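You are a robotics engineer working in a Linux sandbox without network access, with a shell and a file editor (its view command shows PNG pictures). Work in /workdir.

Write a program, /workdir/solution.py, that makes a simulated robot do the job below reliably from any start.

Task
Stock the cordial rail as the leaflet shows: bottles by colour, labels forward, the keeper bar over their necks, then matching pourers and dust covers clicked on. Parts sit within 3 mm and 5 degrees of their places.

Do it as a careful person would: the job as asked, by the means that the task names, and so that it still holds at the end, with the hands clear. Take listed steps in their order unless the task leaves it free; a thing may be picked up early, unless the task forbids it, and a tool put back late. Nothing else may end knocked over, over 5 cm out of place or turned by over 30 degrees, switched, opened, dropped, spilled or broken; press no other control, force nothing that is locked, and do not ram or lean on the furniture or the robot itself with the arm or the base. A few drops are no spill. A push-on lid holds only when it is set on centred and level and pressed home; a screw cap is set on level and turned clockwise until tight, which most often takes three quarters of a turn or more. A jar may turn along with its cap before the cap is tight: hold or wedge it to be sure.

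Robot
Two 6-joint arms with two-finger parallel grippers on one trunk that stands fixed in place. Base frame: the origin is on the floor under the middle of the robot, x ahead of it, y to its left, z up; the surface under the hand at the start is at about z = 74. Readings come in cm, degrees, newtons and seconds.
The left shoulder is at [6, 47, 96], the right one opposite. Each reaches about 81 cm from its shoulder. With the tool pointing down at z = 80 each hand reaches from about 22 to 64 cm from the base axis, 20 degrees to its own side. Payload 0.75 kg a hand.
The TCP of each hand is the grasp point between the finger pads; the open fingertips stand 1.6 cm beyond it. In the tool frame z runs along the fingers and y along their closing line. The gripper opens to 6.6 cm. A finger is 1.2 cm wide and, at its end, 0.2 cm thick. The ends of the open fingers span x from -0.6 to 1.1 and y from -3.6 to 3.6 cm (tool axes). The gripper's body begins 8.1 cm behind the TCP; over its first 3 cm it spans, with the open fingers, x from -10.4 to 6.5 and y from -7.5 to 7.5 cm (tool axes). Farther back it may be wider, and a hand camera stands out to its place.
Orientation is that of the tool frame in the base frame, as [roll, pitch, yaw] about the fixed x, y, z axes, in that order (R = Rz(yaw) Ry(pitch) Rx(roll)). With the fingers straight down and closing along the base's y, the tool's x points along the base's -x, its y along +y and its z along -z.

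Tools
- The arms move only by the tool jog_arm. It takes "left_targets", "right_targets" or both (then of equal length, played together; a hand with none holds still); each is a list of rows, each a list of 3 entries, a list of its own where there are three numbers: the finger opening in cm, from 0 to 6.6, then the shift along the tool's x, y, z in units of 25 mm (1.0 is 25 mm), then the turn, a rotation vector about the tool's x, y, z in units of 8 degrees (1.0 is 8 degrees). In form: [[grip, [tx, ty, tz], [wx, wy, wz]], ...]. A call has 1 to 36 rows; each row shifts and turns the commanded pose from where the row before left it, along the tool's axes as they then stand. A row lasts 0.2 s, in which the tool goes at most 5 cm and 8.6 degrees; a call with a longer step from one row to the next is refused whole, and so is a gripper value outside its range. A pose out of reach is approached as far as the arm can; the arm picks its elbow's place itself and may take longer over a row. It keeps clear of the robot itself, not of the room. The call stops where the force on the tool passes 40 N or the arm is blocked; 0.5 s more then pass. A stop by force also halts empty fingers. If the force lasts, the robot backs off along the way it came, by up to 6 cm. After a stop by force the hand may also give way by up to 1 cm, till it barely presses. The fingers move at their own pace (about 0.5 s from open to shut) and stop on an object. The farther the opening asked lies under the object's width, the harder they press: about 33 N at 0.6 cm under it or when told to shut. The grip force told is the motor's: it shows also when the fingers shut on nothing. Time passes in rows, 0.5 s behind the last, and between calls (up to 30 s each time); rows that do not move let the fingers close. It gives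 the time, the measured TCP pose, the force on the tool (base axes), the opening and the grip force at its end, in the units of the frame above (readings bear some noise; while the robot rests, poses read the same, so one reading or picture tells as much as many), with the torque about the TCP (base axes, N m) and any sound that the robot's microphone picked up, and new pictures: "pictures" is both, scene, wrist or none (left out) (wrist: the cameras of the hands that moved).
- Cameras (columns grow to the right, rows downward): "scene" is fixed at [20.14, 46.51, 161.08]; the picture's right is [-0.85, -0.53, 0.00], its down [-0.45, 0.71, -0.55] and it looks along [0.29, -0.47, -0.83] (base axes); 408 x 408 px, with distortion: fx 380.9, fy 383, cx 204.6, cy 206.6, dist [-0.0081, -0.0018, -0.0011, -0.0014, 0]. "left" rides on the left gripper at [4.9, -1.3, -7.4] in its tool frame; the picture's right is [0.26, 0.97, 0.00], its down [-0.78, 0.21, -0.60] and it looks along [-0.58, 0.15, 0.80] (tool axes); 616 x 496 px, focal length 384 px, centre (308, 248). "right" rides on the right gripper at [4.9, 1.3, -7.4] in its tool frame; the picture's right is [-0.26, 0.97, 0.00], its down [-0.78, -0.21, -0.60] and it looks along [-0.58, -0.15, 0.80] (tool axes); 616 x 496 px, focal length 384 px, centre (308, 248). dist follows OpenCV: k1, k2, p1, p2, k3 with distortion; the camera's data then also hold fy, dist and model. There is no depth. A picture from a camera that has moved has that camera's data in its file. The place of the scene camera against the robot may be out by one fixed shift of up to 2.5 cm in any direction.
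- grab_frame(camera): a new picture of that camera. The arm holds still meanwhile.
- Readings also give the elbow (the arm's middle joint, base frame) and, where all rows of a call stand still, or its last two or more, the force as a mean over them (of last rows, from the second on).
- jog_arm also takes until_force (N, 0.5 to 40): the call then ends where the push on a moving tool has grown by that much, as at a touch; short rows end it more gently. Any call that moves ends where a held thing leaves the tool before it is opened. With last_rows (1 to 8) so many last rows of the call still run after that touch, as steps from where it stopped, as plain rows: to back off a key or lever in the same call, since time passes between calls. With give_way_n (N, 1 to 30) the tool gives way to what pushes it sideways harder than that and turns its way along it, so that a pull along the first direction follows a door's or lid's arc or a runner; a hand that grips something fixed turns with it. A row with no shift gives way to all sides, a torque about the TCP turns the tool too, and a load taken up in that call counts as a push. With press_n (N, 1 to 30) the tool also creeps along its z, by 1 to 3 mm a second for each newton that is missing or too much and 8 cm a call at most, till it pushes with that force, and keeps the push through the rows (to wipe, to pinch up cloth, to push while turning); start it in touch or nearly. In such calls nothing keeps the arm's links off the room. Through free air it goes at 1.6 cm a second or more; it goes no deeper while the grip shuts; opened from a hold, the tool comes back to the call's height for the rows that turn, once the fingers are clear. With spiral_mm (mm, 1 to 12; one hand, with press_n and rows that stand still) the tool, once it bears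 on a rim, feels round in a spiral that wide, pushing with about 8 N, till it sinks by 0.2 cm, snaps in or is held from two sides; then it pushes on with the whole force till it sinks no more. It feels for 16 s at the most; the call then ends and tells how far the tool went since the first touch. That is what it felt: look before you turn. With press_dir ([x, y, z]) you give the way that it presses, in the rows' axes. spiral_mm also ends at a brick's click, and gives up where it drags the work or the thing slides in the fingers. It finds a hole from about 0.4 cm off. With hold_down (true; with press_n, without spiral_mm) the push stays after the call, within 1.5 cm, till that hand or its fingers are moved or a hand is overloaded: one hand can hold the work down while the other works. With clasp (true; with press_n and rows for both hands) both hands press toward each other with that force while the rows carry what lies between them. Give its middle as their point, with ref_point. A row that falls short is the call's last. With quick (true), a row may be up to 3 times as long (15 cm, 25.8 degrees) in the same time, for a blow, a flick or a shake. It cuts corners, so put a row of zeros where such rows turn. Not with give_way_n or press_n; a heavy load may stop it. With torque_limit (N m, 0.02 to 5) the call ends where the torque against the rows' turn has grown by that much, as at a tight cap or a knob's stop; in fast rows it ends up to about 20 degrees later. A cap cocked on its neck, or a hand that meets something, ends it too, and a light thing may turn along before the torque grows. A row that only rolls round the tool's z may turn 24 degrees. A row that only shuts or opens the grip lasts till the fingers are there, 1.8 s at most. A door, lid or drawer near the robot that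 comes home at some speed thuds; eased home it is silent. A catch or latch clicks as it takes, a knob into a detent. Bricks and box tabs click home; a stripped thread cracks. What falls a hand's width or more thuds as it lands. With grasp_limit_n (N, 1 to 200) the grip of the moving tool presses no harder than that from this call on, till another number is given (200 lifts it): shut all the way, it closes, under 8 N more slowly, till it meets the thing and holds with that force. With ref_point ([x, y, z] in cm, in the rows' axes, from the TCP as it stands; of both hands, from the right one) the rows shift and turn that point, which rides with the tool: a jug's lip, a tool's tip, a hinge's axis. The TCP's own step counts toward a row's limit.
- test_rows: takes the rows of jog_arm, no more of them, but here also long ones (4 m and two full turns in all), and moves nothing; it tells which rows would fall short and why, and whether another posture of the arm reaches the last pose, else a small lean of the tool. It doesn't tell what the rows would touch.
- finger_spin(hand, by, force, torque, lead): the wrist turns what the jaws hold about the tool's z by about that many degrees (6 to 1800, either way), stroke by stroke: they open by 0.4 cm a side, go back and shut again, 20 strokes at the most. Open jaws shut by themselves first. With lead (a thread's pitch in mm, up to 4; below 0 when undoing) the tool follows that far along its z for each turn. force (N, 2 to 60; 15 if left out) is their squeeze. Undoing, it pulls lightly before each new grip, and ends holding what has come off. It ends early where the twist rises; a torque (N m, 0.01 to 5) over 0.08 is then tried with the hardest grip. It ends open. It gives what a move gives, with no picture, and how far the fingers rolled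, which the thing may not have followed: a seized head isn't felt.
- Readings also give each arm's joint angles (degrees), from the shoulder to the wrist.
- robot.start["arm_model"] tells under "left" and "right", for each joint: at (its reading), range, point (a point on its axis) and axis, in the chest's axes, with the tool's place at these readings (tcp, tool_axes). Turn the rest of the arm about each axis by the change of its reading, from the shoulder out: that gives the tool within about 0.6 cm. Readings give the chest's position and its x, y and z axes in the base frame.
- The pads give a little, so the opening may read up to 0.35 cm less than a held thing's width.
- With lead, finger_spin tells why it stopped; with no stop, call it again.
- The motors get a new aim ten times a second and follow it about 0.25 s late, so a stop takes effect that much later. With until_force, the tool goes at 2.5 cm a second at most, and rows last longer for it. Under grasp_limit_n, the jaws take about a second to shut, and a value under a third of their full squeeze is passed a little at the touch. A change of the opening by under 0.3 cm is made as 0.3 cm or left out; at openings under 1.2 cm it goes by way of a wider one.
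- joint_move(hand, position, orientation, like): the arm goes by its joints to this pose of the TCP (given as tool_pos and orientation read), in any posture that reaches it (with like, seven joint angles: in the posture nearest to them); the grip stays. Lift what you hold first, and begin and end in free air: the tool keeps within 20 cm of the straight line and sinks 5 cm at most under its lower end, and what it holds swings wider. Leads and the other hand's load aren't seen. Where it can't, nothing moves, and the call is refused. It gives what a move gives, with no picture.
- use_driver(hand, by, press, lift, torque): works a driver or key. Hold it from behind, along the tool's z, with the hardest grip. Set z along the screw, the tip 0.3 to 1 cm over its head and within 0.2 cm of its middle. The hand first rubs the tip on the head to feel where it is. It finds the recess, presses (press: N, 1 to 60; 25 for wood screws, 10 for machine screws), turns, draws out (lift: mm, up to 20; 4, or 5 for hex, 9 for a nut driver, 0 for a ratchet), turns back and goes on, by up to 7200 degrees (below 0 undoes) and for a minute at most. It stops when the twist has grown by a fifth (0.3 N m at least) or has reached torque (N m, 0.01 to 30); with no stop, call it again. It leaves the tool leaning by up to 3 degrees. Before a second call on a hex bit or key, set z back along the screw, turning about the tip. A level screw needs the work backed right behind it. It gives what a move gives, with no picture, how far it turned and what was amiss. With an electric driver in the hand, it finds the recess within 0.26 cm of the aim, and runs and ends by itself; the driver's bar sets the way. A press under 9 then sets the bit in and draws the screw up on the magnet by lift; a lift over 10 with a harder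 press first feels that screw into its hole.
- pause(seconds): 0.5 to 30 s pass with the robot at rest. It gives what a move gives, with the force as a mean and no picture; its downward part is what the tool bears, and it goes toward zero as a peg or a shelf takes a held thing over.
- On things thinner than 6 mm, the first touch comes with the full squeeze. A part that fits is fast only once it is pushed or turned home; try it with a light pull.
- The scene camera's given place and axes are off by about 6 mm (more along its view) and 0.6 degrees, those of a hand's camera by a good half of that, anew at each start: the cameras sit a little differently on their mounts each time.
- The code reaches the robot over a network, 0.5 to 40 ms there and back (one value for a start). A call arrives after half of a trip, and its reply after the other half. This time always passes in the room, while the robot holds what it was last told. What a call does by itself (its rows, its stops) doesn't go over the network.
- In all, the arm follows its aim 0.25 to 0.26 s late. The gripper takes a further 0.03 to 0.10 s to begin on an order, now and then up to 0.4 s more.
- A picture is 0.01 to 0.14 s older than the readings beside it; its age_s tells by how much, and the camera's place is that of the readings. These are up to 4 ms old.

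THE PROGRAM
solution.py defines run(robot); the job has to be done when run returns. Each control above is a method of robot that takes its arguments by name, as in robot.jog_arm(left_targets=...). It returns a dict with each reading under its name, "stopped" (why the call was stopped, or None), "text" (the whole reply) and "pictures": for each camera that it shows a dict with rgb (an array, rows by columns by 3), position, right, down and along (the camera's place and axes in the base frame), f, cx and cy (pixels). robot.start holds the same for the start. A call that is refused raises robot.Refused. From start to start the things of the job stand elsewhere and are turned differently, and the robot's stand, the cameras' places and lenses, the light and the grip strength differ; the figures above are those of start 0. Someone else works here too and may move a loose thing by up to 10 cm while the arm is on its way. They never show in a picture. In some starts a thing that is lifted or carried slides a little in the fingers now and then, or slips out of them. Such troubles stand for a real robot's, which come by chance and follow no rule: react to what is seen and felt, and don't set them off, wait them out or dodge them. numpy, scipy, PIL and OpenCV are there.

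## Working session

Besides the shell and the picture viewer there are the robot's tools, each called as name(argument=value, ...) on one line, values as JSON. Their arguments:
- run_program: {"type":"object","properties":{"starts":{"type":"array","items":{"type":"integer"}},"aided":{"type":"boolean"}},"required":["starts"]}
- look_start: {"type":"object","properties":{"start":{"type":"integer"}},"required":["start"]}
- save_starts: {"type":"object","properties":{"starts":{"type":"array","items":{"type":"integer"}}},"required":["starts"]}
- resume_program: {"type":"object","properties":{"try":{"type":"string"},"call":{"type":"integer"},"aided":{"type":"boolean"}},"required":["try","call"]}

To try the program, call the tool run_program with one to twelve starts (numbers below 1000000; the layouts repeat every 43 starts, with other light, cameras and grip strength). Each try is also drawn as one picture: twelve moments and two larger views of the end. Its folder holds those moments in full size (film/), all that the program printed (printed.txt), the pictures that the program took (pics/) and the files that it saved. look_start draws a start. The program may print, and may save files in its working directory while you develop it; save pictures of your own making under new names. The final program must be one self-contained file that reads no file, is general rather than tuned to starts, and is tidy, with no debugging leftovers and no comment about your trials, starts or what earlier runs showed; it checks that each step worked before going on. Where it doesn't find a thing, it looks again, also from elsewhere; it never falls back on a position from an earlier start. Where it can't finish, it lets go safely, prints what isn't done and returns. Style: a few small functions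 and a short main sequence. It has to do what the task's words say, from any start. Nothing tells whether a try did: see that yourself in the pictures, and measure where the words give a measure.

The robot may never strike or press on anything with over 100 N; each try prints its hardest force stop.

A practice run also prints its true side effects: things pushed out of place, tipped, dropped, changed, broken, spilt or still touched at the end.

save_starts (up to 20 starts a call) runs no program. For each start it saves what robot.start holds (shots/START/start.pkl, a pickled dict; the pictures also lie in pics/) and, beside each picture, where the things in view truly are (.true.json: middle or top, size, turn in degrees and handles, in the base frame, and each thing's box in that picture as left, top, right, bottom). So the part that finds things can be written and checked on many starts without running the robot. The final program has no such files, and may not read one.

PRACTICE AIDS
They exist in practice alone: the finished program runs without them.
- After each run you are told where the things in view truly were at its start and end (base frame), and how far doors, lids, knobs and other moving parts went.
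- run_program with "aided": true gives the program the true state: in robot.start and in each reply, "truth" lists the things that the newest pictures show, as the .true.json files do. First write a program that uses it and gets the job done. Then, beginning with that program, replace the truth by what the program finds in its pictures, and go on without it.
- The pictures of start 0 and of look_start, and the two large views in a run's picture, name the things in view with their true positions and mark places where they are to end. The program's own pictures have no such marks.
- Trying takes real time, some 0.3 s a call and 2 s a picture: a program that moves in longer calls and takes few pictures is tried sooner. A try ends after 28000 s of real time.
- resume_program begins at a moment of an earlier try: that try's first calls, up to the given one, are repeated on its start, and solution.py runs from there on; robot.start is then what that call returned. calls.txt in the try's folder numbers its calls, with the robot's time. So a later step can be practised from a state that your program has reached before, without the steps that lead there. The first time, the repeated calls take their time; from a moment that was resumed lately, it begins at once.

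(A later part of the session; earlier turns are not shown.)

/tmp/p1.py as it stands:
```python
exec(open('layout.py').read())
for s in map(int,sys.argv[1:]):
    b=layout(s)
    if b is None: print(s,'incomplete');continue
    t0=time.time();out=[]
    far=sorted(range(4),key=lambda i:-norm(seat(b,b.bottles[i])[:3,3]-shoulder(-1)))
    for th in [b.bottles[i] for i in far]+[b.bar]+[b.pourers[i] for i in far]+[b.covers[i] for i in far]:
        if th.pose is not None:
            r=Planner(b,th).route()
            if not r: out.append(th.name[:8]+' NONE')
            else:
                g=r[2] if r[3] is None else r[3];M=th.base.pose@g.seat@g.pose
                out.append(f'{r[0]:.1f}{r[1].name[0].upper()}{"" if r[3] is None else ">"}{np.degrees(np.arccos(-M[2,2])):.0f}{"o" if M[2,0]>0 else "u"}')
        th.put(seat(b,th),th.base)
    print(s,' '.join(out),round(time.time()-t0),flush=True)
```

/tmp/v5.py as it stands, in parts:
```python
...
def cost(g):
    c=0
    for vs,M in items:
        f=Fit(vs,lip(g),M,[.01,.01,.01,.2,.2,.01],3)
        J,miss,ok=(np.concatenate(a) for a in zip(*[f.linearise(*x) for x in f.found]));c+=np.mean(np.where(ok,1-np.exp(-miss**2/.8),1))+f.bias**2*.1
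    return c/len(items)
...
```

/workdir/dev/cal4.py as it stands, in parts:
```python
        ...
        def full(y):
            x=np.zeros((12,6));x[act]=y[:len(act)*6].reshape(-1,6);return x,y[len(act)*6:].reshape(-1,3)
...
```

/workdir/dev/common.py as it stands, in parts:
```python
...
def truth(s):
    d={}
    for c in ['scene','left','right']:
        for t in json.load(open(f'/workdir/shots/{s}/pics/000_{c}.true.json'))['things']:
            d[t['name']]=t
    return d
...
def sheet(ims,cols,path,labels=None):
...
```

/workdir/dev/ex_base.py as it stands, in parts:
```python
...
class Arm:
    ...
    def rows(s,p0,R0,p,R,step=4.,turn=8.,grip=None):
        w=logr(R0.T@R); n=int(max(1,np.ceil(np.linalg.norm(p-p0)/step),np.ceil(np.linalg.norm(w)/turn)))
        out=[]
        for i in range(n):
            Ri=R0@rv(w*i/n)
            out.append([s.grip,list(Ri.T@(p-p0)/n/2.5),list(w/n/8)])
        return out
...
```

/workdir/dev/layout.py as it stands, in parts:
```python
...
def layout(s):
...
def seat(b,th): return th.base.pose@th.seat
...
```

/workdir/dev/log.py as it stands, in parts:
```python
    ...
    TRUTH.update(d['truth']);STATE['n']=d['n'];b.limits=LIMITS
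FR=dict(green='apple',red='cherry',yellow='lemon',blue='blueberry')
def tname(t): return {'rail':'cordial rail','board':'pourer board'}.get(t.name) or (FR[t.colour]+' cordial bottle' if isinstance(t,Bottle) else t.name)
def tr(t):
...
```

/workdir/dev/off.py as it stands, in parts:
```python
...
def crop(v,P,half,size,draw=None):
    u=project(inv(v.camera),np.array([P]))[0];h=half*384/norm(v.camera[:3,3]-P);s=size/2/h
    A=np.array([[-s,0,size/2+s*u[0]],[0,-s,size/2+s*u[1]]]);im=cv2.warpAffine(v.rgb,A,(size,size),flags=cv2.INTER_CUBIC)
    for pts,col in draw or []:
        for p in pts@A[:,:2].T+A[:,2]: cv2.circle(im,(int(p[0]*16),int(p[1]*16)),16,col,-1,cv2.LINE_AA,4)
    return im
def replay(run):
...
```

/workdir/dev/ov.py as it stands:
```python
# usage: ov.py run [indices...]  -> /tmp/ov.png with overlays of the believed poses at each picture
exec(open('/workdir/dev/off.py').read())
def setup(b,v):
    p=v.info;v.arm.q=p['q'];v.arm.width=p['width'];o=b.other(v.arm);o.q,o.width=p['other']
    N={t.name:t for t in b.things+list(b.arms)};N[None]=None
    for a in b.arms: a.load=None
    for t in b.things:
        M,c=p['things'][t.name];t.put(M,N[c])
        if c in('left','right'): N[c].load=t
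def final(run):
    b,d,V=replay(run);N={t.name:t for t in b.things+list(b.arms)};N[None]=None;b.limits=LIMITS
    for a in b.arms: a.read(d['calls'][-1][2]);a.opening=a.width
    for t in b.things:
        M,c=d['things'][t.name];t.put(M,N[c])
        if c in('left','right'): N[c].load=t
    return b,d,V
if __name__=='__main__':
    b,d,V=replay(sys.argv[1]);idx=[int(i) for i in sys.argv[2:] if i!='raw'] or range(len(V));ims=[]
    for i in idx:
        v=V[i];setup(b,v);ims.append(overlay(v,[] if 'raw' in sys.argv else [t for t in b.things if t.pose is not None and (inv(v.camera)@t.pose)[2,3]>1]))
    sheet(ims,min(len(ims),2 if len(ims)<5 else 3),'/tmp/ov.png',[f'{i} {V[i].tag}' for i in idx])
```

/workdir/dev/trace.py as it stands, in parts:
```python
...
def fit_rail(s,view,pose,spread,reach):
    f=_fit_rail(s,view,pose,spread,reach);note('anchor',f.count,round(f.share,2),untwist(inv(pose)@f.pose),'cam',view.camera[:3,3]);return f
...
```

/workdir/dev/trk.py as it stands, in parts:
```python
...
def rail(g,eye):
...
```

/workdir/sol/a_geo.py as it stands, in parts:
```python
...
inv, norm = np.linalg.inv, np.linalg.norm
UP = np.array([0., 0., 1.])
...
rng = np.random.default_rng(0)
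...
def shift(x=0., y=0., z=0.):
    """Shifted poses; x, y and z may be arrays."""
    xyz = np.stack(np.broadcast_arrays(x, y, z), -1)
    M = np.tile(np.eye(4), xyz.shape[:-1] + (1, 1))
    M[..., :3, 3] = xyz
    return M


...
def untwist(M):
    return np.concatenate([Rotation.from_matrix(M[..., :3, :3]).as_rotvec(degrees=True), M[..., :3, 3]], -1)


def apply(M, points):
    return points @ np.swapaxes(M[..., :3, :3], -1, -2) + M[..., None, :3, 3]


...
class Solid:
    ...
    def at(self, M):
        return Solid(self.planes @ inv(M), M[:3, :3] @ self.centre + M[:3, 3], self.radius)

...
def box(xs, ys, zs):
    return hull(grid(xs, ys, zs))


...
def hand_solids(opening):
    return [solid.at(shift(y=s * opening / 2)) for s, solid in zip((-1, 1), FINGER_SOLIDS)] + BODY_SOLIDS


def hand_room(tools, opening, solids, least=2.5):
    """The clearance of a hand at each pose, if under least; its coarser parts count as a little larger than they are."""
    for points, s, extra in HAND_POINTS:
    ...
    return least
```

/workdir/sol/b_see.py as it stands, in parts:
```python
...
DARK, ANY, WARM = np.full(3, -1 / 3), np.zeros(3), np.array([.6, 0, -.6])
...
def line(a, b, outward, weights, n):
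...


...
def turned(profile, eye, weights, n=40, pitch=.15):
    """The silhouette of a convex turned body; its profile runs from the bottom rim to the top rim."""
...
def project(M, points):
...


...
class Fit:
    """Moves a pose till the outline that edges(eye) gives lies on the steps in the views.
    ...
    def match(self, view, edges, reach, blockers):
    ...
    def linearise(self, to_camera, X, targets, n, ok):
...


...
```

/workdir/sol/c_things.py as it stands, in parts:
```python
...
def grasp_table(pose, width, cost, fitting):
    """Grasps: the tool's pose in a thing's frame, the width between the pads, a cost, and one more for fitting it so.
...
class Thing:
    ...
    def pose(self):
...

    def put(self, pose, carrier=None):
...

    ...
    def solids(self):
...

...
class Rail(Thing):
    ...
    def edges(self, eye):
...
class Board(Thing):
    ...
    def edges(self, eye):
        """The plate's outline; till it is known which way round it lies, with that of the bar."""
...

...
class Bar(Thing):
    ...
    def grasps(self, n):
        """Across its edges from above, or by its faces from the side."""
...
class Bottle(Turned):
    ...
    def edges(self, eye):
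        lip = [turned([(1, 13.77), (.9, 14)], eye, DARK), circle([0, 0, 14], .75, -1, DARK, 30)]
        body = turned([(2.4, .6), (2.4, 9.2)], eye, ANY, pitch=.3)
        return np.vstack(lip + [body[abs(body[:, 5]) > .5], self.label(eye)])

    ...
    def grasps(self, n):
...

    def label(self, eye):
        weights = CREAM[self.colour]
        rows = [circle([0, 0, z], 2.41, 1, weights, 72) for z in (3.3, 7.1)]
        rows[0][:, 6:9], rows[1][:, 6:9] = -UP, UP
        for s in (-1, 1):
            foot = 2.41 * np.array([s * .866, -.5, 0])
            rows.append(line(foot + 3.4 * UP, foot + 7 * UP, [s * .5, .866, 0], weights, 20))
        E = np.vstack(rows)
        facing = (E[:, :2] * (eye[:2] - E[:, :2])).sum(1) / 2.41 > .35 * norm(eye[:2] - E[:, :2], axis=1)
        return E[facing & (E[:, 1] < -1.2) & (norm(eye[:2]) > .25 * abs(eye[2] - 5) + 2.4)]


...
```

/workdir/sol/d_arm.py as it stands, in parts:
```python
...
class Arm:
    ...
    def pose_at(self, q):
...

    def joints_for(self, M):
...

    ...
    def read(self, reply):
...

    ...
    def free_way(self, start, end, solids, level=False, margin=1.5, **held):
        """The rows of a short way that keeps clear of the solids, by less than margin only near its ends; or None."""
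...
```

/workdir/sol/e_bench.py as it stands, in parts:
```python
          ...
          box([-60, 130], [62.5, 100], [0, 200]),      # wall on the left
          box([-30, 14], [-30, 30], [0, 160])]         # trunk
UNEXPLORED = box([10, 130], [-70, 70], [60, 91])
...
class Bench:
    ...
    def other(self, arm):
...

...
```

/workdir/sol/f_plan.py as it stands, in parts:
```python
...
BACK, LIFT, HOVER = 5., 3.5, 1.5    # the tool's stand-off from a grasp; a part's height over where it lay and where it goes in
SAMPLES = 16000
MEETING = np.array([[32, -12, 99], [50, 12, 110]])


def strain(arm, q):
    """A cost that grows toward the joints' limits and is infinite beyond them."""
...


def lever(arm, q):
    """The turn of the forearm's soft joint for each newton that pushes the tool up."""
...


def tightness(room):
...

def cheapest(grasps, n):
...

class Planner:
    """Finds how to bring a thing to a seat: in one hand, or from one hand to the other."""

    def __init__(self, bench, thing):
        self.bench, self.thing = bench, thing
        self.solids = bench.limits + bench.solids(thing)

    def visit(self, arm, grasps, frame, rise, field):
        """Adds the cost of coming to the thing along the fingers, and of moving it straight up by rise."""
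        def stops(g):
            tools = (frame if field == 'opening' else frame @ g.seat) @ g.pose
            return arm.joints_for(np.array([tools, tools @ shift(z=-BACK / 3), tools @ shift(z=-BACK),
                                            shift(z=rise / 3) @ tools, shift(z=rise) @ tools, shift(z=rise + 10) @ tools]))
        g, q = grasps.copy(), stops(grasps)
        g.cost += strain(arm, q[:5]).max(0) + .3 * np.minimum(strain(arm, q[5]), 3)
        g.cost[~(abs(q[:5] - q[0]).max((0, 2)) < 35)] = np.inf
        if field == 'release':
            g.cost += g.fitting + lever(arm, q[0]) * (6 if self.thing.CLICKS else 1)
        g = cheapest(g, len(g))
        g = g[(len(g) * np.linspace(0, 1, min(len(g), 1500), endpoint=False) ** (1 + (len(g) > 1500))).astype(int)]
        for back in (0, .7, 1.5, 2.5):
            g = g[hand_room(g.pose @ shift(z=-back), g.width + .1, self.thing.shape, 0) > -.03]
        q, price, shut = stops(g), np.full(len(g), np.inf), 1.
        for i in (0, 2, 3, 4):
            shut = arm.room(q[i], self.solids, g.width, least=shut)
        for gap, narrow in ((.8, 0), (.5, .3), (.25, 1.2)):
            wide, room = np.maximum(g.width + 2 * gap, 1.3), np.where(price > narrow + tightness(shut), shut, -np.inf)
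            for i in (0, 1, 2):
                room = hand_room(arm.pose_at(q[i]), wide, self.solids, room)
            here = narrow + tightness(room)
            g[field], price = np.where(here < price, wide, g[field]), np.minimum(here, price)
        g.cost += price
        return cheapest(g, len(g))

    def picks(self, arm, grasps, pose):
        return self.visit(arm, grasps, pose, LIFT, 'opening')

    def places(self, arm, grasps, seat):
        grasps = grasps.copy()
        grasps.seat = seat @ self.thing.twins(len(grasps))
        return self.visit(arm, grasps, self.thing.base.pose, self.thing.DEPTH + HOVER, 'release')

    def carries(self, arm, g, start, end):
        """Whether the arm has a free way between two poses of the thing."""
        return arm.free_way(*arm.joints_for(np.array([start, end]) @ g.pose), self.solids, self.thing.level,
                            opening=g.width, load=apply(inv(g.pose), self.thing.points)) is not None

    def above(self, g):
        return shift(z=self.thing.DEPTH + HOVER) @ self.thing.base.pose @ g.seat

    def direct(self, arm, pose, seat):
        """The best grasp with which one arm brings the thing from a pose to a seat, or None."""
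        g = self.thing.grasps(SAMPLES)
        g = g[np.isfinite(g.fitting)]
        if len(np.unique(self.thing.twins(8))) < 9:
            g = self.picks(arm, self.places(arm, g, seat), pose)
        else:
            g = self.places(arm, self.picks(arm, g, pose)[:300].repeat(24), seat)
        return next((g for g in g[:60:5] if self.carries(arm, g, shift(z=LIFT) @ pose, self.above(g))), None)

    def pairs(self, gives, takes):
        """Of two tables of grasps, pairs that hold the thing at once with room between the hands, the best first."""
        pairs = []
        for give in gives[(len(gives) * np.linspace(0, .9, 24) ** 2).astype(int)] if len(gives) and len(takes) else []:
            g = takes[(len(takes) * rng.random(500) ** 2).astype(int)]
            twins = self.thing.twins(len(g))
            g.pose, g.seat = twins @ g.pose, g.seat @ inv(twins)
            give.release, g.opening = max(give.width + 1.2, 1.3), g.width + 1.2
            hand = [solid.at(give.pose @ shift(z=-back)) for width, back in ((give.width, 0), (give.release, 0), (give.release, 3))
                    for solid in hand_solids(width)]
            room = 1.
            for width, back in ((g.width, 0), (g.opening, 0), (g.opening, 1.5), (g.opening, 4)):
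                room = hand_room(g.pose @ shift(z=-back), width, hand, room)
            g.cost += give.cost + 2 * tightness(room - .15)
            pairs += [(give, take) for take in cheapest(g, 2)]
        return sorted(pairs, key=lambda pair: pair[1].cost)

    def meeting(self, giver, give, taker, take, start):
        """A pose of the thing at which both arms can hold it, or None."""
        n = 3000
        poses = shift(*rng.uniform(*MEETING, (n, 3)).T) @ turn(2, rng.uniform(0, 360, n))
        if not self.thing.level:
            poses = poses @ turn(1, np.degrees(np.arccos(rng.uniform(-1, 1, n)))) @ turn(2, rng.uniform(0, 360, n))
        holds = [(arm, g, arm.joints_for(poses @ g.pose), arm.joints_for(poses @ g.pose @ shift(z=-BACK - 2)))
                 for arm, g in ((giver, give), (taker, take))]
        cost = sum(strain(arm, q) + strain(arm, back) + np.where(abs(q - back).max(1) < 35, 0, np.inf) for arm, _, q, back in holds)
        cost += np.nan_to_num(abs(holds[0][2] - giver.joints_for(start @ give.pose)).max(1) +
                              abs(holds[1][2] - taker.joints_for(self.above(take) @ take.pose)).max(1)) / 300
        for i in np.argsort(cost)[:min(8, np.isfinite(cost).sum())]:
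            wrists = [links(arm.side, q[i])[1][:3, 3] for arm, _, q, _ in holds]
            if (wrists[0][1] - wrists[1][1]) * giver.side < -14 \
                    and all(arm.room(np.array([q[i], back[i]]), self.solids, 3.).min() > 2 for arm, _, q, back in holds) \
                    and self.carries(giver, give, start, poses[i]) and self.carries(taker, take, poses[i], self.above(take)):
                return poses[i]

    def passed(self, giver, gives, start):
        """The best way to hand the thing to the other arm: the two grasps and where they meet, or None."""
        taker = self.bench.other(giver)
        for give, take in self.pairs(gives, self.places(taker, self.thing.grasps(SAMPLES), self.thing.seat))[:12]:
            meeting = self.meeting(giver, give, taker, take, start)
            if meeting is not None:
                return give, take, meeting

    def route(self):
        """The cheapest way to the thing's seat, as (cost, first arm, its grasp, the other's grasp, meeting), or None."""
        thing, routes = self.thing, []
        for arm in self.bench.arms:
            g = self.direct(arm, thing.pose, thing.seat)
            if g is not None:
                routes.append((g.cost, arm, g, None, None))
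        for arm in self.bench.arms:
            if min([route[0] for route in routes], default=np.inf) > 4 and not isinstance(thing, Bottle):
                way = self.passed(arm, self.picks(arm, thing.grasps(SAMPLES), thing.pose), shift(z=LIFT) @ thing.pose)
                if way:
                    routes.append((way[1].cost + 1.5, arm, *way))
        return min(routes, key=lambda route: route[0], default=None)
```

View /tmp/ov.png

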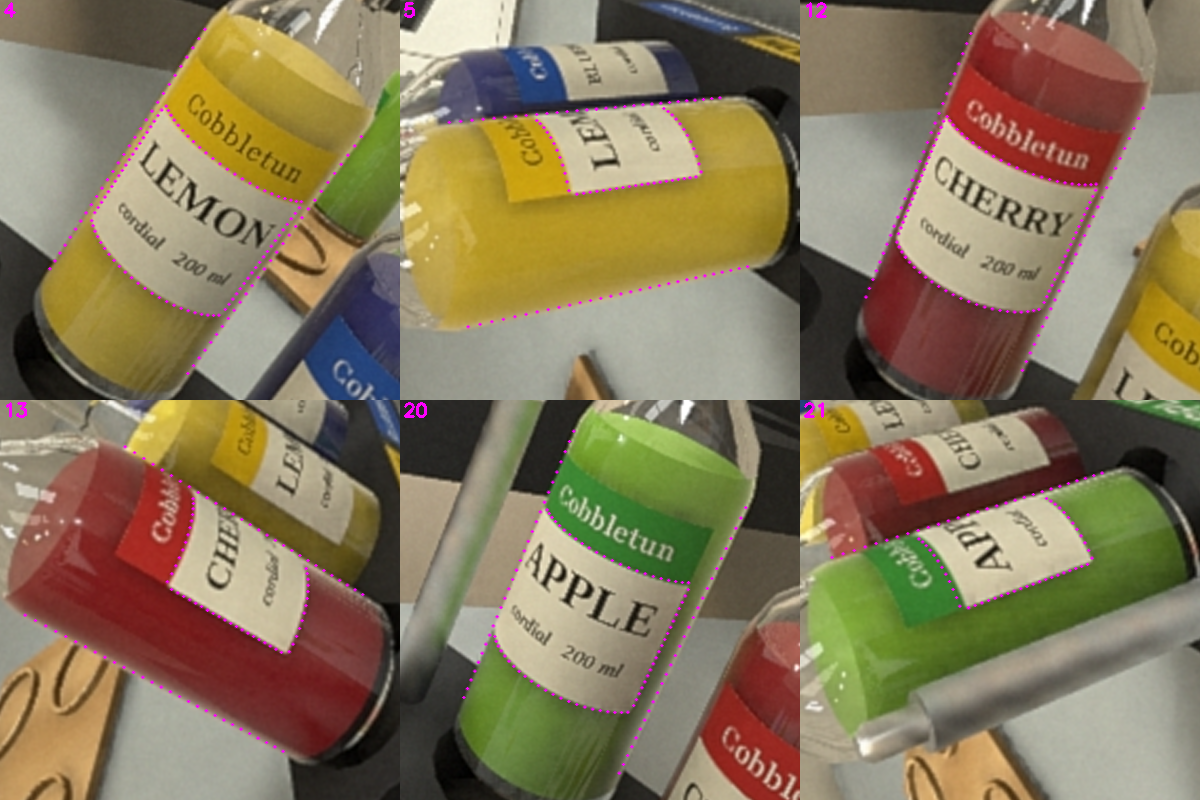

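```bash
cd /workdir; python3 - <<'E'
p='sol/c_things.py';s=open(p).read()
s=s.replace('''            foot = 2.41 * np.array([s * .866, -.5, 0])
            rows.append(line(foot + 3.4 * UP, foot + 7 * UP, [s * .5, .866, 0], weights, 20))''','''            foot = 2.41 * np.array([s * .888, -.46, 0])
            rows.append(line(foot + 3.4 * UP, foot + 7 * UP, [s * .46, .888, 0], weights, 20))''').replace("(E[:, 1] < -1.2)","(E[:, 1] < -1.1)")
open(p,'w').write(s)
E
cd dev; cat > /tmp/t5.py <<'E'
exec(open('ov.py').read().split("if __name__")[0])
FR=dict(green='apple',red='cherry',yellow='lemon',blue='blueberry')
b,d,V=replay('027_start0')
for i in range(0,24,2):
    vs=V[i:i+2];v=vs[0]
    if v.tag=='grasp': continue
    setup(b,v);t=b.bottles[2-i//8];sh=[]
    for v in vs: f=b.fit_rail(v,b.rail.pose,[.5,.5,1,.4,.4,.3],16);v.fix=b.rail.pose@inv(f.pose);sh.append(round(f.share,2))
    f=Fit(vs,t.edges,t.pose,[3,3,8,.5,.5,.4],16,b.solids(t));T=v.truth[FR[t.colour]+' cordial bottle']
    out=''
    for v in vs:
        m=f.match(v,t.edges,4,b.solids(t));_,miss,ok=f.linearise(*m);X=m[1];r=np.hypot(X[:,0],X[:,1])
        for n,k in(('lip',r<1.1),('body',abs(r-2.4)<.003),('lo',abs(X[:,2]-3.3)<.001),('hi',abs(X[:,2]-7.1)<.001),('side',(r>2.405)&(abs(X[:,2]-5.2)<1.85))):
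            if (k&ok).any(): out+=f' {n} {(k&ok).sum()}/{k.sum()} {np.median(miss[k&ok]):.1f}~{np.std(miss[k&ok]):.1f}'
        out+=' |'
    print(i,sh,round(f.share,2),round(f.bias,2),'yaw',untwist(inv(b.rail.pose)@f.pose)[2].round(1),T['yaw']-27,out)
E
python3 /tmp/t5.py
```

```text
2 [0.85, 0.72] 0.87 -0.43 yaw 0.6 0.0  body 58/58 -0.4~0.5 lo 13/13 -0.0~0.9 hi 13/13 0.3~0.3 side 20/20 0.1~0.1 | lip 21/33 -0.2~2.1 body 58/58 0.0~1.1 lo 26/26 0.3~0.2 hi 26/26 0.4~0.5 side 40/40 0.1~1.9 |
4 [0.7, 0.8] 0.75 -0.06 yaw 2.3 2.0  lip 26/42 1.9~1.4 body 58/58 0.0~1.2 lo 25/25 1.4~0.2 hi 25/25 0.1~0.0 side 20/20 0.0~0.1 | body 58/58 -0.1~0.3 lo 12/12 -1.4~0.6 hi 12/12 3.2~0.6 side 20/20 -0.0~0.0 |
6 [0.79, 0.56] 0.75 -0.29 yaw 2.3 2.0  lip 70/74 0.0~2.0 body 48/48 -0.1~0.6 lo 12/12 0.6~0.9 hi 12/12 0.4~0.3 side 20/20 0.0~0.1 | lip 50/74 -0.1~2.1 body 48/48 0.2~1.1 lo 25/25 1.4~0.3 hi 25/25 -0.1~0.1 side 20/20 -0.1~0.2 |
10 [0.71, 0.66] 0.86 -0.21 yaw 1.1 1.0  body 58/58 -0.1~0.5 lo 14/14 0.1~0.9 hi 14/14 1.1~0.3 side 20/20 -0.0~0.1 | lip 30/39 1.2~1.5 body 58/58 0.0~0.8 lo 25/25 0.7~0.2 hi 25/25 0.3~0.3 side 20/20 -0.0~0.1 |
12 [0.67, 0.72] 0.83 -0.14 yaw 2.5 2.0  lip 29/36 1.8~1.4 body 58/58 -0.0~0.9 lo 26/26 1.1~0.2 hi 26/26 0.1~0.3 side 20/20 0.0~0.2 | body 58/58 -0.1~0.4 lo 14/14 -0.0~0.8 hi 14/14 1.5~0.4 side 20/20 0.0~0.1 |
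14 [0.72, 0.65] 0.69 -0.23 yaw 1.2 1.0  lip 56/74 -0.3~2.1 body 48/48 -0.2~0.6 lo 14/14 0.4~0.1 hi 14/14 0.1~0.2 side 20/20 0.1~0.1 | lip 59/74 0.6~2.3 body 48/48 0.1~0.7 lo 25/25 0.1~0.8 hi 25/25 0.7~0.6 side 19/20 -0.0~1.8 |
18 [0.59, 0.65] 0.78 -0.15 yaw 5.9 6.0  lip 1/4 3.8~0.0 body 29/30 -0.7~1.4 lo 12/12 0.1~0.2 hi 12/12 1.3~0.9 side 20/20 -0.3~0.7 | lip 50/59 -0.2~1.7 body 58/58 -0.0~0.9 lo 23/23 0.1~0.3 hi 23/23 0.2~0.2 side 20/20 -0.0~0.1 |
20 [0.66, 0.72] 0.71 -0.1 yaw 3.5 4.0  lip 61/68 0.1~1.7 body 58/58 -0.0~0.8 lo 23/23 0.1~0.3 hi 23/23 0.1~0.2 side 20/20 -0.1~0.1 | body 28/29 0.7~1.4 lo 12/13 -2.3~0.6 hi 7/13 2.6~1.2 side 19/20 -0.8~0.7 |
22 [0.58, 0.66] 0.67 -0.41 yaw 5.2 6.0  lip 61/74 -0.4~2.1 body 24/24 -0.1~0.2 lo 12/12 0.3~0.1 hi 12/12 0.2~0.2 side 20/20 0.1~0.2 | lip 50/74 0.5~1.8 body 47/48 0.5~1.0 lo 23/23 1.0~0.2 hi 23/23 0.7~0.6 side 20/20 0.1~0.3 |
```

```bash
cd /workdir/dev; cat > /tmp/t6.py <<'E'
exec(open('ov.py').read().split("if __name__")[0])
b,d,V=replay('027_start0');ims=[];lab=[]
for i in (6,14,22):
    vs=V[i:i+2];setup(b,vs[0]);t=b.bottles[2-i//8]
    for v in vs: f=b.fit_rail(v,b.rail.pose,[.5,.5,1,.4,.4,.3],16);v.fix=b.rail.pose@inv(f.pose)
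    f=Fit(vs,t.edges,t.pose,[3,3,8,.5,.5,.4],16,b.solids(t))
    for v in vs:
        eye=(inv(f.pose)@v.camera)[:3,3];E=t.edges(eye)[::2];el=np.degrees(np.arctan2(eye[2]-14,norm(eye[:2])))
        for dr in([],[(project(inv(v.camera)@f.pose,E[:,:3]),(255,0,255))]):
            ims.append(crop(v,apply(f.pose,np.array([[0,0,13.]]))[0],2.2,300,dr));lab.append(round(el))
sheet(ims,4,'/tmp/ov.png',lab)
E
python3 /tmp/t6.py
```

```text
(no output)
```

View /tmp/ov.png

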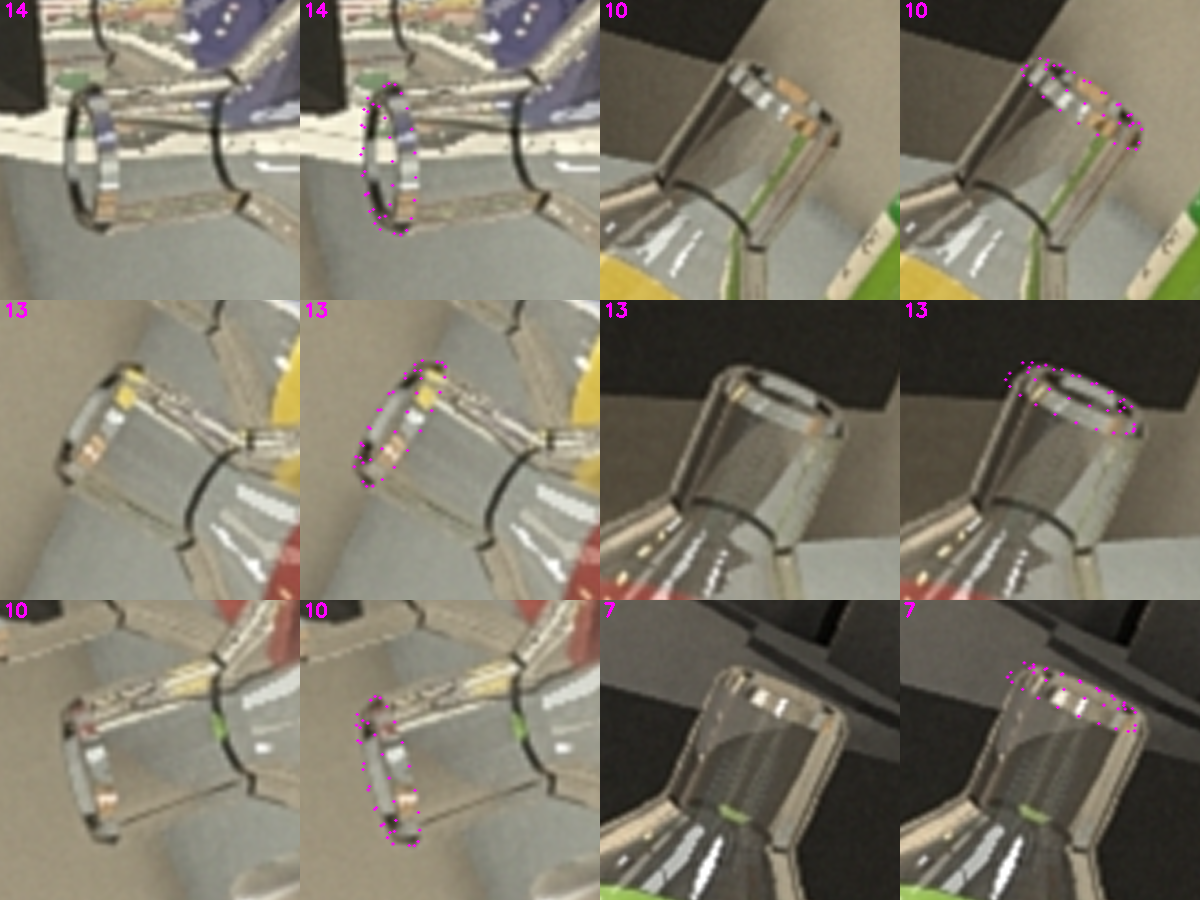

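```bash
cd /workdir; python3 - <<'E'
p='sol/c_things.py';s=open(p).read()
s=s.replace('''        body = turned([(2.4, .6), (2.4, 9.2)], eye, ANY, pitch=.3)
        return np.vstack(lip + [body''','''        body = turned([(2.4, .6), (2.4, 9.2)], eye, ANY, pitch=.3)
        return np.vstack(lip * bool(eye[2] - 14 > .55 * norm(eye[:2])) + [body''')
open(p,'w').write(s)
E
cd dev; cat > /tmp/p3.py <<'E'
exec(open('layout.py').read())
for s in map(int,sys.argv[1:]):
    b=layout(s)
    if b is None: continue
    for th in b.bottles: th.put(seat(b,th),th.base)
    t=b.bar;P=Planner(b,t);out=f'{s} rail {untwist(b.rail.pose)[2:5].round()} bar {untwist(t.pose)[2:5].round()}'
    for a in b.arms:
        g=t.grasps(SAMPLES);pk=P.picks(a,g,t.pose);pl=P.places(a,g,t.seat);both=P.places(a,pk[:300].repeat(24),t.seat)
        f=lambda g:f'{len(g)}/{(g.width>1).sum()}:{g.cost.min(initial=99):.1f}'
        out+=f' | {a.name[0]} pick {f(pk)} place {f(pl)} both {f(both)}'
    print(out)
E
python3 /tmp/p3.py 0 1 2 3 4 5 6 7 8 9 10 11
```

```text
0 rail [27. 47.  8.] bar [ -5.  45. -13.] | l pick 0/0:99.0 place 786/685:0.7 both 0/0:99.0 | r pick 864/864:0.6 place 40/0:8.1 both 0/0:99.0
1 rail [108.  57.  12.] bar [  0.  50. -10.] | l pick 0/0:99.0 place 901/859:0.9 both 0/0:99.0 | r pick 881/881:0.7 place 13/0:12.1 both 0/0:99.0
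2 rail [39. 52.  7.] bar [  0.  50. -16.] | l pick 0/0:99.0 place 546/0:4.7 both 0/0:99.0 | r pick 896/896:0.6 place 596/596:2.8 both 0/0:99.0
3 rail [92. 52.  5.] bar [ -1.  44. -16.] | l pick 0/0:99.0 place 799/799:1.2 both 0/0:99.0 | r pick 817/817:0.6 place 287/284:3.5 both 0/0:99.0
4 rail [-117.   49.   13.] bar [-1. 46. -8.] | l pick 0/0:99.0 place 1024/982:0.7 both 0/0:99.0 | r pick 793/793:0.7 place 432/432:3.6 both 0/0:99.0
5 rail [80. 54.  7.] bar [ -7.  46. -14.] | l pick 0/0:99.0 place 750/623:2.2 both 0/0:99.0 | r pick 793/793:0.6 place 263/263:3.7 both 0/0:99.0
6 rail [171.  52.  18.] bar [  8.  47. -11.] | l pick 0/0:99.0 place 1041/949:0.2 both 0/0:99.0 | r pick 867/867:0.6 place 0/0:99.0 both 0/0:99.0
7 rail [-166.   46.    6.] bar [-6. 48. -8.] | l pick 0/0:99.0 place 722/586:0.7 both 0/0:99.0 | r pick 756/756:0.7 place 101/0:6.0 both 0/0:99.0
8 rail [-47.  50.  12.] bar [ -6.  47. -13.] | l pick 0/0:99.0 place 901/893:0.2 both 0/0:99.0 | r pick 874/874:0.6 place 119/0:7.9 both 0/0:99.0
9 rail [34. 48.  4.] bar [  6.  44. -16.] | l pick 0/0:99.0 place 444/11:4.7 both 0/0:99.0 | r pick 889/889:0.6 place 456/430:1.5 both 0/0:99.0
10 rail [116.  51.   9.] bar [  2.  50. -14.] | l pick 0/0:99.0 place 940/940:0.5 both 0/0:99.0 | r pick 875/875:0.6 place 117/0:7.1 both 0/0:99.0
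11 rail [35. 46.  6.] bar [  2.  45. -15.] | l pick 0/0:99.0 place 929/870:1.3 both 0/0:99.0 | r pick 885/885:0.6 place 45/25:4.5 both 0/0:99.0
```

```bash
cd /workdir; ls runs/027_start0/ runs/027_start0/film; python3 -c "
import cv2;i=cv2.imread('runs/027_start0/film.png');print(i.shape)"
```

```text
runs/027_start0/:
calls.txt
film
film.png
log.pkl
out.txt
pics
printed.txt
snap_167.pkl
snap_226.pkl
snap_282.pkl
solution.py

runs/027_start0/film:
00_176s.png
01_198s.png
02_210s.png
03_234s.png
04_263s.png
05_278s.png
06_309s.png
07_327s.png
08_368s.png
09_408s.png
10_434s.png
11_478s.png
(1000, 1280, 3)
```

View /workdir/runs/027_start0/film.png

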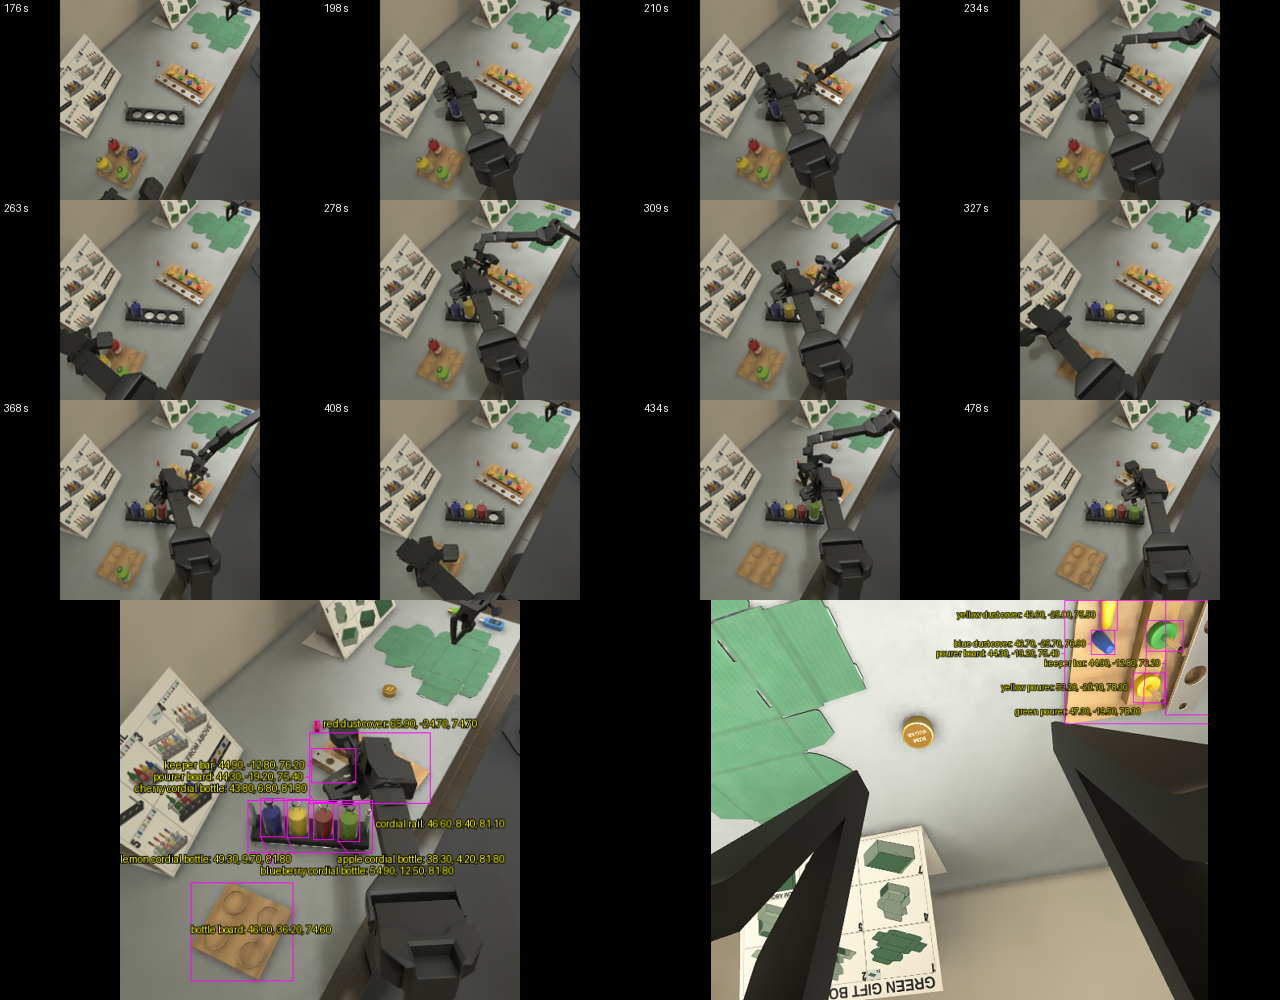

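```bash
cd /workdir; python3 - <<'E'
p='sol/e_bench.py';s=open(p).read()
s=s.replace("box([-30, 14], [-30, 30], [0, 160])]         # trunk","box([-30, 15], [-70, 70], [0, 86])]          # the robot's stand")
open(p,'w').write(s)
p='sol/f_plan.py';s=open(p).read()
i=s.index('class Planner')
s=s[:i].replace("SAMPLES = 16000\n","")+'''class Planner:
    """Finds how to bring a thing to its seat: in one hand, or from one hand to the other."""

    def __init__(self, bench, thing):
        self.bench, self.thing = bench, thing
        self.solids = bench.limits + bench.solids(thing)
        self.grasps = thing.grasps(20000)
        for back in (0, .7, 1.5, 2.5):
            g = self.grasps
            self.grasps = g[hand_room(g.pose @ shift(z=-back), g.width + .1, thing.shape, 0) > -.03]
        self.fits = {arm: self.places(arm, self.grasps) for arm in bench.arms}

    def visit(self, arm, grasps, frame, rise, field):
        """Adds the cost of coming to the thing along the fingers, and of moving it straight up by rise."""
        def stops(g):
            tools = (frame if field == 'opening' else frame @ g.seat) @ g.pose
            return arm.joints_for(np.array([tools, tools @ shift(z=-BACK / 3), tools @ shift(z=-BACK),
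                                            shift(z=rise / 3) @ tools, shift(z=rise) @ tools, shift(z=rise + 9) @ tools]))
        g, q = grasps.copy(), stops(grasps)
        g.cost += strain(arm, q[:5]).max(0) + .4 * np.minimum(strain(arm, q[5]), 3)
        g.cost[~(abs(q[:5] - q[0]).max((0, 2)) < 35)] = np.inf
        if field == 'release':
            g.cost += g.fitting + lever(arm, q[0]) * (6 if self.thing.CLICKS else 2)
        g = cheapest(g, len(g))
        g = g[(len(g) * np.linspace(0, 1, min(len(g), 1500), endpoint=False) ** (1 + (len(g) > 1500))).astype(int)]
        q, price, shut = stops(g), np.full(len(g), np.inf), 1.
        for i in (0, 2, 3, 4):
            shut = arm.room(q[i], self.solids, g.width, least=shut)
        for gap, narrow in ((.8, 0), (.5, .3), (.25, 1.2)):
            wide, room = np.maximum(g.width + 2 * gap, 1.3), np.where(price > narrow + tightness(shut), shut, -np.inf)
            for i in (0, 1, 2):
                room = hand_room(arm.pose_at(q[i]), wide, self.solids, room)
            here = narrow + tightness(room)
            g[field], price = np.where(here < price, wide, g[field]), np.minimum(here, price)
        g.cost += price
        return cheapest(g, len(g))

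    def picks(self, arm, grasps, pose):
        return self.visit(arm, grasps, pose, LIFT, 'opening')

    def places(self, arm, grasps):
        grasps = grasps.copy()
        grasps.seat = self.thing.seat @ self.thing.twins(len(grasps))
        return self.visit(arm, grasps, self.thing.base.pose, self.thing.DEPTH + HOVER, 'release')

    def fitting(self, arm, n):
        """n grasps with which an arm can seat the thing, mostly cheap ones, from all of its like sides."""
        fits = self.fits[arm]
        g = fits[(len(fits) * rng.random(n * (len(fits) > 0)) ** 2).astype(int)]
        twins = self.thing.twins(len(g))
        g.pose, g.seat = twins @ g.pose, g.seat @ inv(twins)
        return g

    def carries(self, arm, g, start, end):
        """Whether the arm has a free way between two poses of the thing."""
        return arm.free_way(*arm.joints_for(np.array([start, end]) @ g.pose), self.solids, self.thing.level, 1.3,
                            opening=g.width, load=apply(inv(g.pose), self.thing.points)) is not None

    def above(self, g):
        return shift(z=self.thing.DEPTH + HOVER) @ self.thing.base.pose @ g.seat

    def direct(self, arm, grasps, start):
        """The best route in one hand with one of the grasps, or None."""
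        for g in grasps[np.unique((len(grasps) * np.linspace(0, .9, 14) ** 3).astype(int))] if len(grasps) else []:
            if self.carries(arm, g, start, self.above(g)):
                return Route(g.cost, arm, g, None, None)

    def pairs(self, gives, taker):
        """Pairs of grasps that hold the thing at once with room between the hands, the best first."""
        pairs = []
        for give in gives[(len(gives) * np.linspace(0, .9, 24) ** 2).astype(int)] if len(gives) else []:
            g, room = self.fitting(taker, 500), 1.
            give.release, g.opening = max(give.width + 1.2, 1.3), g.width + 1.2
            hand = [solid.at(give.pose @ shift(z=-back)) for width, back in ((give.width, 0), (give.release, 0), (give.release, 3))
                    for solid in hand_solids(width)]
            for width, back in ((g.width, 0), (g.opening, 0), (g.opening, 1.5), (g.opening, 4)):
                room = hand_room(g.pose @ shift(z=-back), width, hand, room)
            g.cost += give.cost + 2 * tightness(room - .15)
            pairs += [(give, take) for take in cheapest(g, 2)]
        return sorted(pairs, key=lambda pair: pair[1].cost)

'''+s[s.index('    def meeting'):s.index('    def passed')]+'''    def passed(self, giver, gives, start):
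        """The best route by way of the other hand, or None."""
        taker = self.bench.other(giver)
        for give, take in self.pairs(gives, taker)[:20]:
            meeting = self.meeting(giver, give, taker, take, start)
            if meeting is not None:
                return Route(take.cost + 2, giver, give, take, meeting)

    def route(self):
        """The cheapest route from where the thing rests or is held, or None."""
        thing, arms = self.thing, self.bench.arms
        if thing.carrier in arms:
            arm, start = thing.carrier, thing.pose
            held = grasp_table(inv(thing.local)[None], np.array([arm.hold.width]), np.zeros(1), np.array([arm.hold.fitting]))
            routes, gives = [self.direct(arm, self.places(arm, held.repeat(500)), start)], {arm: lambda: held}
        else:
            start = shift(z=LIFT) @ thing.pose
            routes = [self.direct(arm, self.picks(arm, self.fitting(arm, 9000), thing.pose), start) for arm in arms]
            gives = {arm: lambda arm=arm: self.picks(arm, self.grasps, thing.pose) for arm in arms}
        for arm in gives:
            if not isinstance(thing, Bottle) and not any(route and route.cost < 4 for route in routes):
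                routes.append(self.passed(arm, gives[arm](), start))
        return min(filter(None, routes), key=lambda route: route.cost, default=None)
'''
s=s.replace('''MEETING = np.array([[32, -12, 99], [50, 12, 110]])
''','''MEETING = np.array([[32, -12, 99], [50, 12, 110]])
Route = namedtuple('Route', 'cost arm grasp take meeting')    # take and meeting are None where one hand does it all
''')
open(p,'w').write(s)
p='sol/a_geo.py';s=open(p).read()
s=s.replace("import cv2\n","from collections import namedtuple\n\nimport cv2\n")
open(p,'w').write(s)
E
cd dev; (python3 /tmp/p1.py 0 1 2 3 4 5 > /tmp/o1 &) ; python3 /tmp/p1.py 6 7 8 9 10 11; sleep 5; cat /tmp/o1
```

```text
6 0.9L27u 0.4L13u 0.2L6u 0.1L3u 5.8R>25o 6.6R>82u 6.5R>67o 8.8R>28u 6.0R>77o 8.3R>38u 11.9R>75o 9.0R>23u 5.9R93o 69
7 0.9L24u 0.4L15u 0.3L8u 0.2L6u 2.9R39o 6.0R>82o 5.2R>19u 7.4R40o 4.6R20u 7.0R82o 2.4R49u 6.8R93o 6.3R88o 76
8 1.3L32u 0.5L18u 0.2L6u 0.1L3u 5.2R>24u 8.4R>70o 2.9R61o 4.1R68o 6.5R>76o 3.1R48u 3.2R50u 4.5R69u 4.4R56u 68
9 1.0L24u 1.0L20o 0.8L18o 0.7L17o 3.1R31u 5.9R>82o 5.9R>81o 6.1R21u 4.5R14o 4.7R56u 9.6R>39u 1.6R35u 6.0R86o 70
10 2.3L39o 1.8L31u 0.4L10u 0.2L2u 6.4R>34o 5.8R41u 3.4R46o 9.0R>73o 6.0R>78o 5.9R85u 5.8R91o 6.3R97o 6.5R81o 71
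11 0.6L17u 0.6L13o 0.5L11o 0.4L10o 3.0R33o 5.9R>88o 5.1R83u 4.5R30u 4.0R20o 5.4R59u 2.6R49u 6.8R93u 1.2R22u 56
0 0.6L18u 0.5L12u 0.3L8u 0.2L6u 3.5R39o 5.7R>78o 5.8R>88o 5.3R43o 5.3R11o 10.2R63u 6.4R74u red dust NONE 6.6R88o 71
1 2.6L42u 1.5L31o 0.7L17u 0.2L7u 5.8R>33o 9.6R>47u 6.5R>76o 7.3R>22u 6.1R>72o 3.8R54u 8.2R83o 7.0R>27u 11.7R>97u 68
2 1.5L27o 3.1L19u 2.1L13o 0.9L19o 4.4R35u 6.0R>84o 6.8R>29u 5.8R>79o 4.3R26u 9.2R>31o 4.5R55u 6.8R>27u 5.3R76u 70
3 3.0L43o 3.1L30o 0.9L19o 0.4L10o 5.8R>37u 5.5R26o 5.8R>37u 6.2R>86u 5.9R>83o 1.4R33u 5.3R89u 3.1R48u 7.1R70o 73
4 0.5L13u 0.3L10u 0.2L8u 0.2L6u 5.6R38u 5.5R35o 5.7R49o 7.0R>65o 5.9R>81o 1.6R36u 8.6R82u 10.1R>18u 8.2R>17u 71
5 2.3L38o 2.5L32o 1.1L21o 0.6L16o 6.0R>41o 5.2R38o 5.2R84u 6.1R>87u 5.9R>86o 6.8R92o 5.9R88u 8.1R>79u 12.8R>90o 61
```

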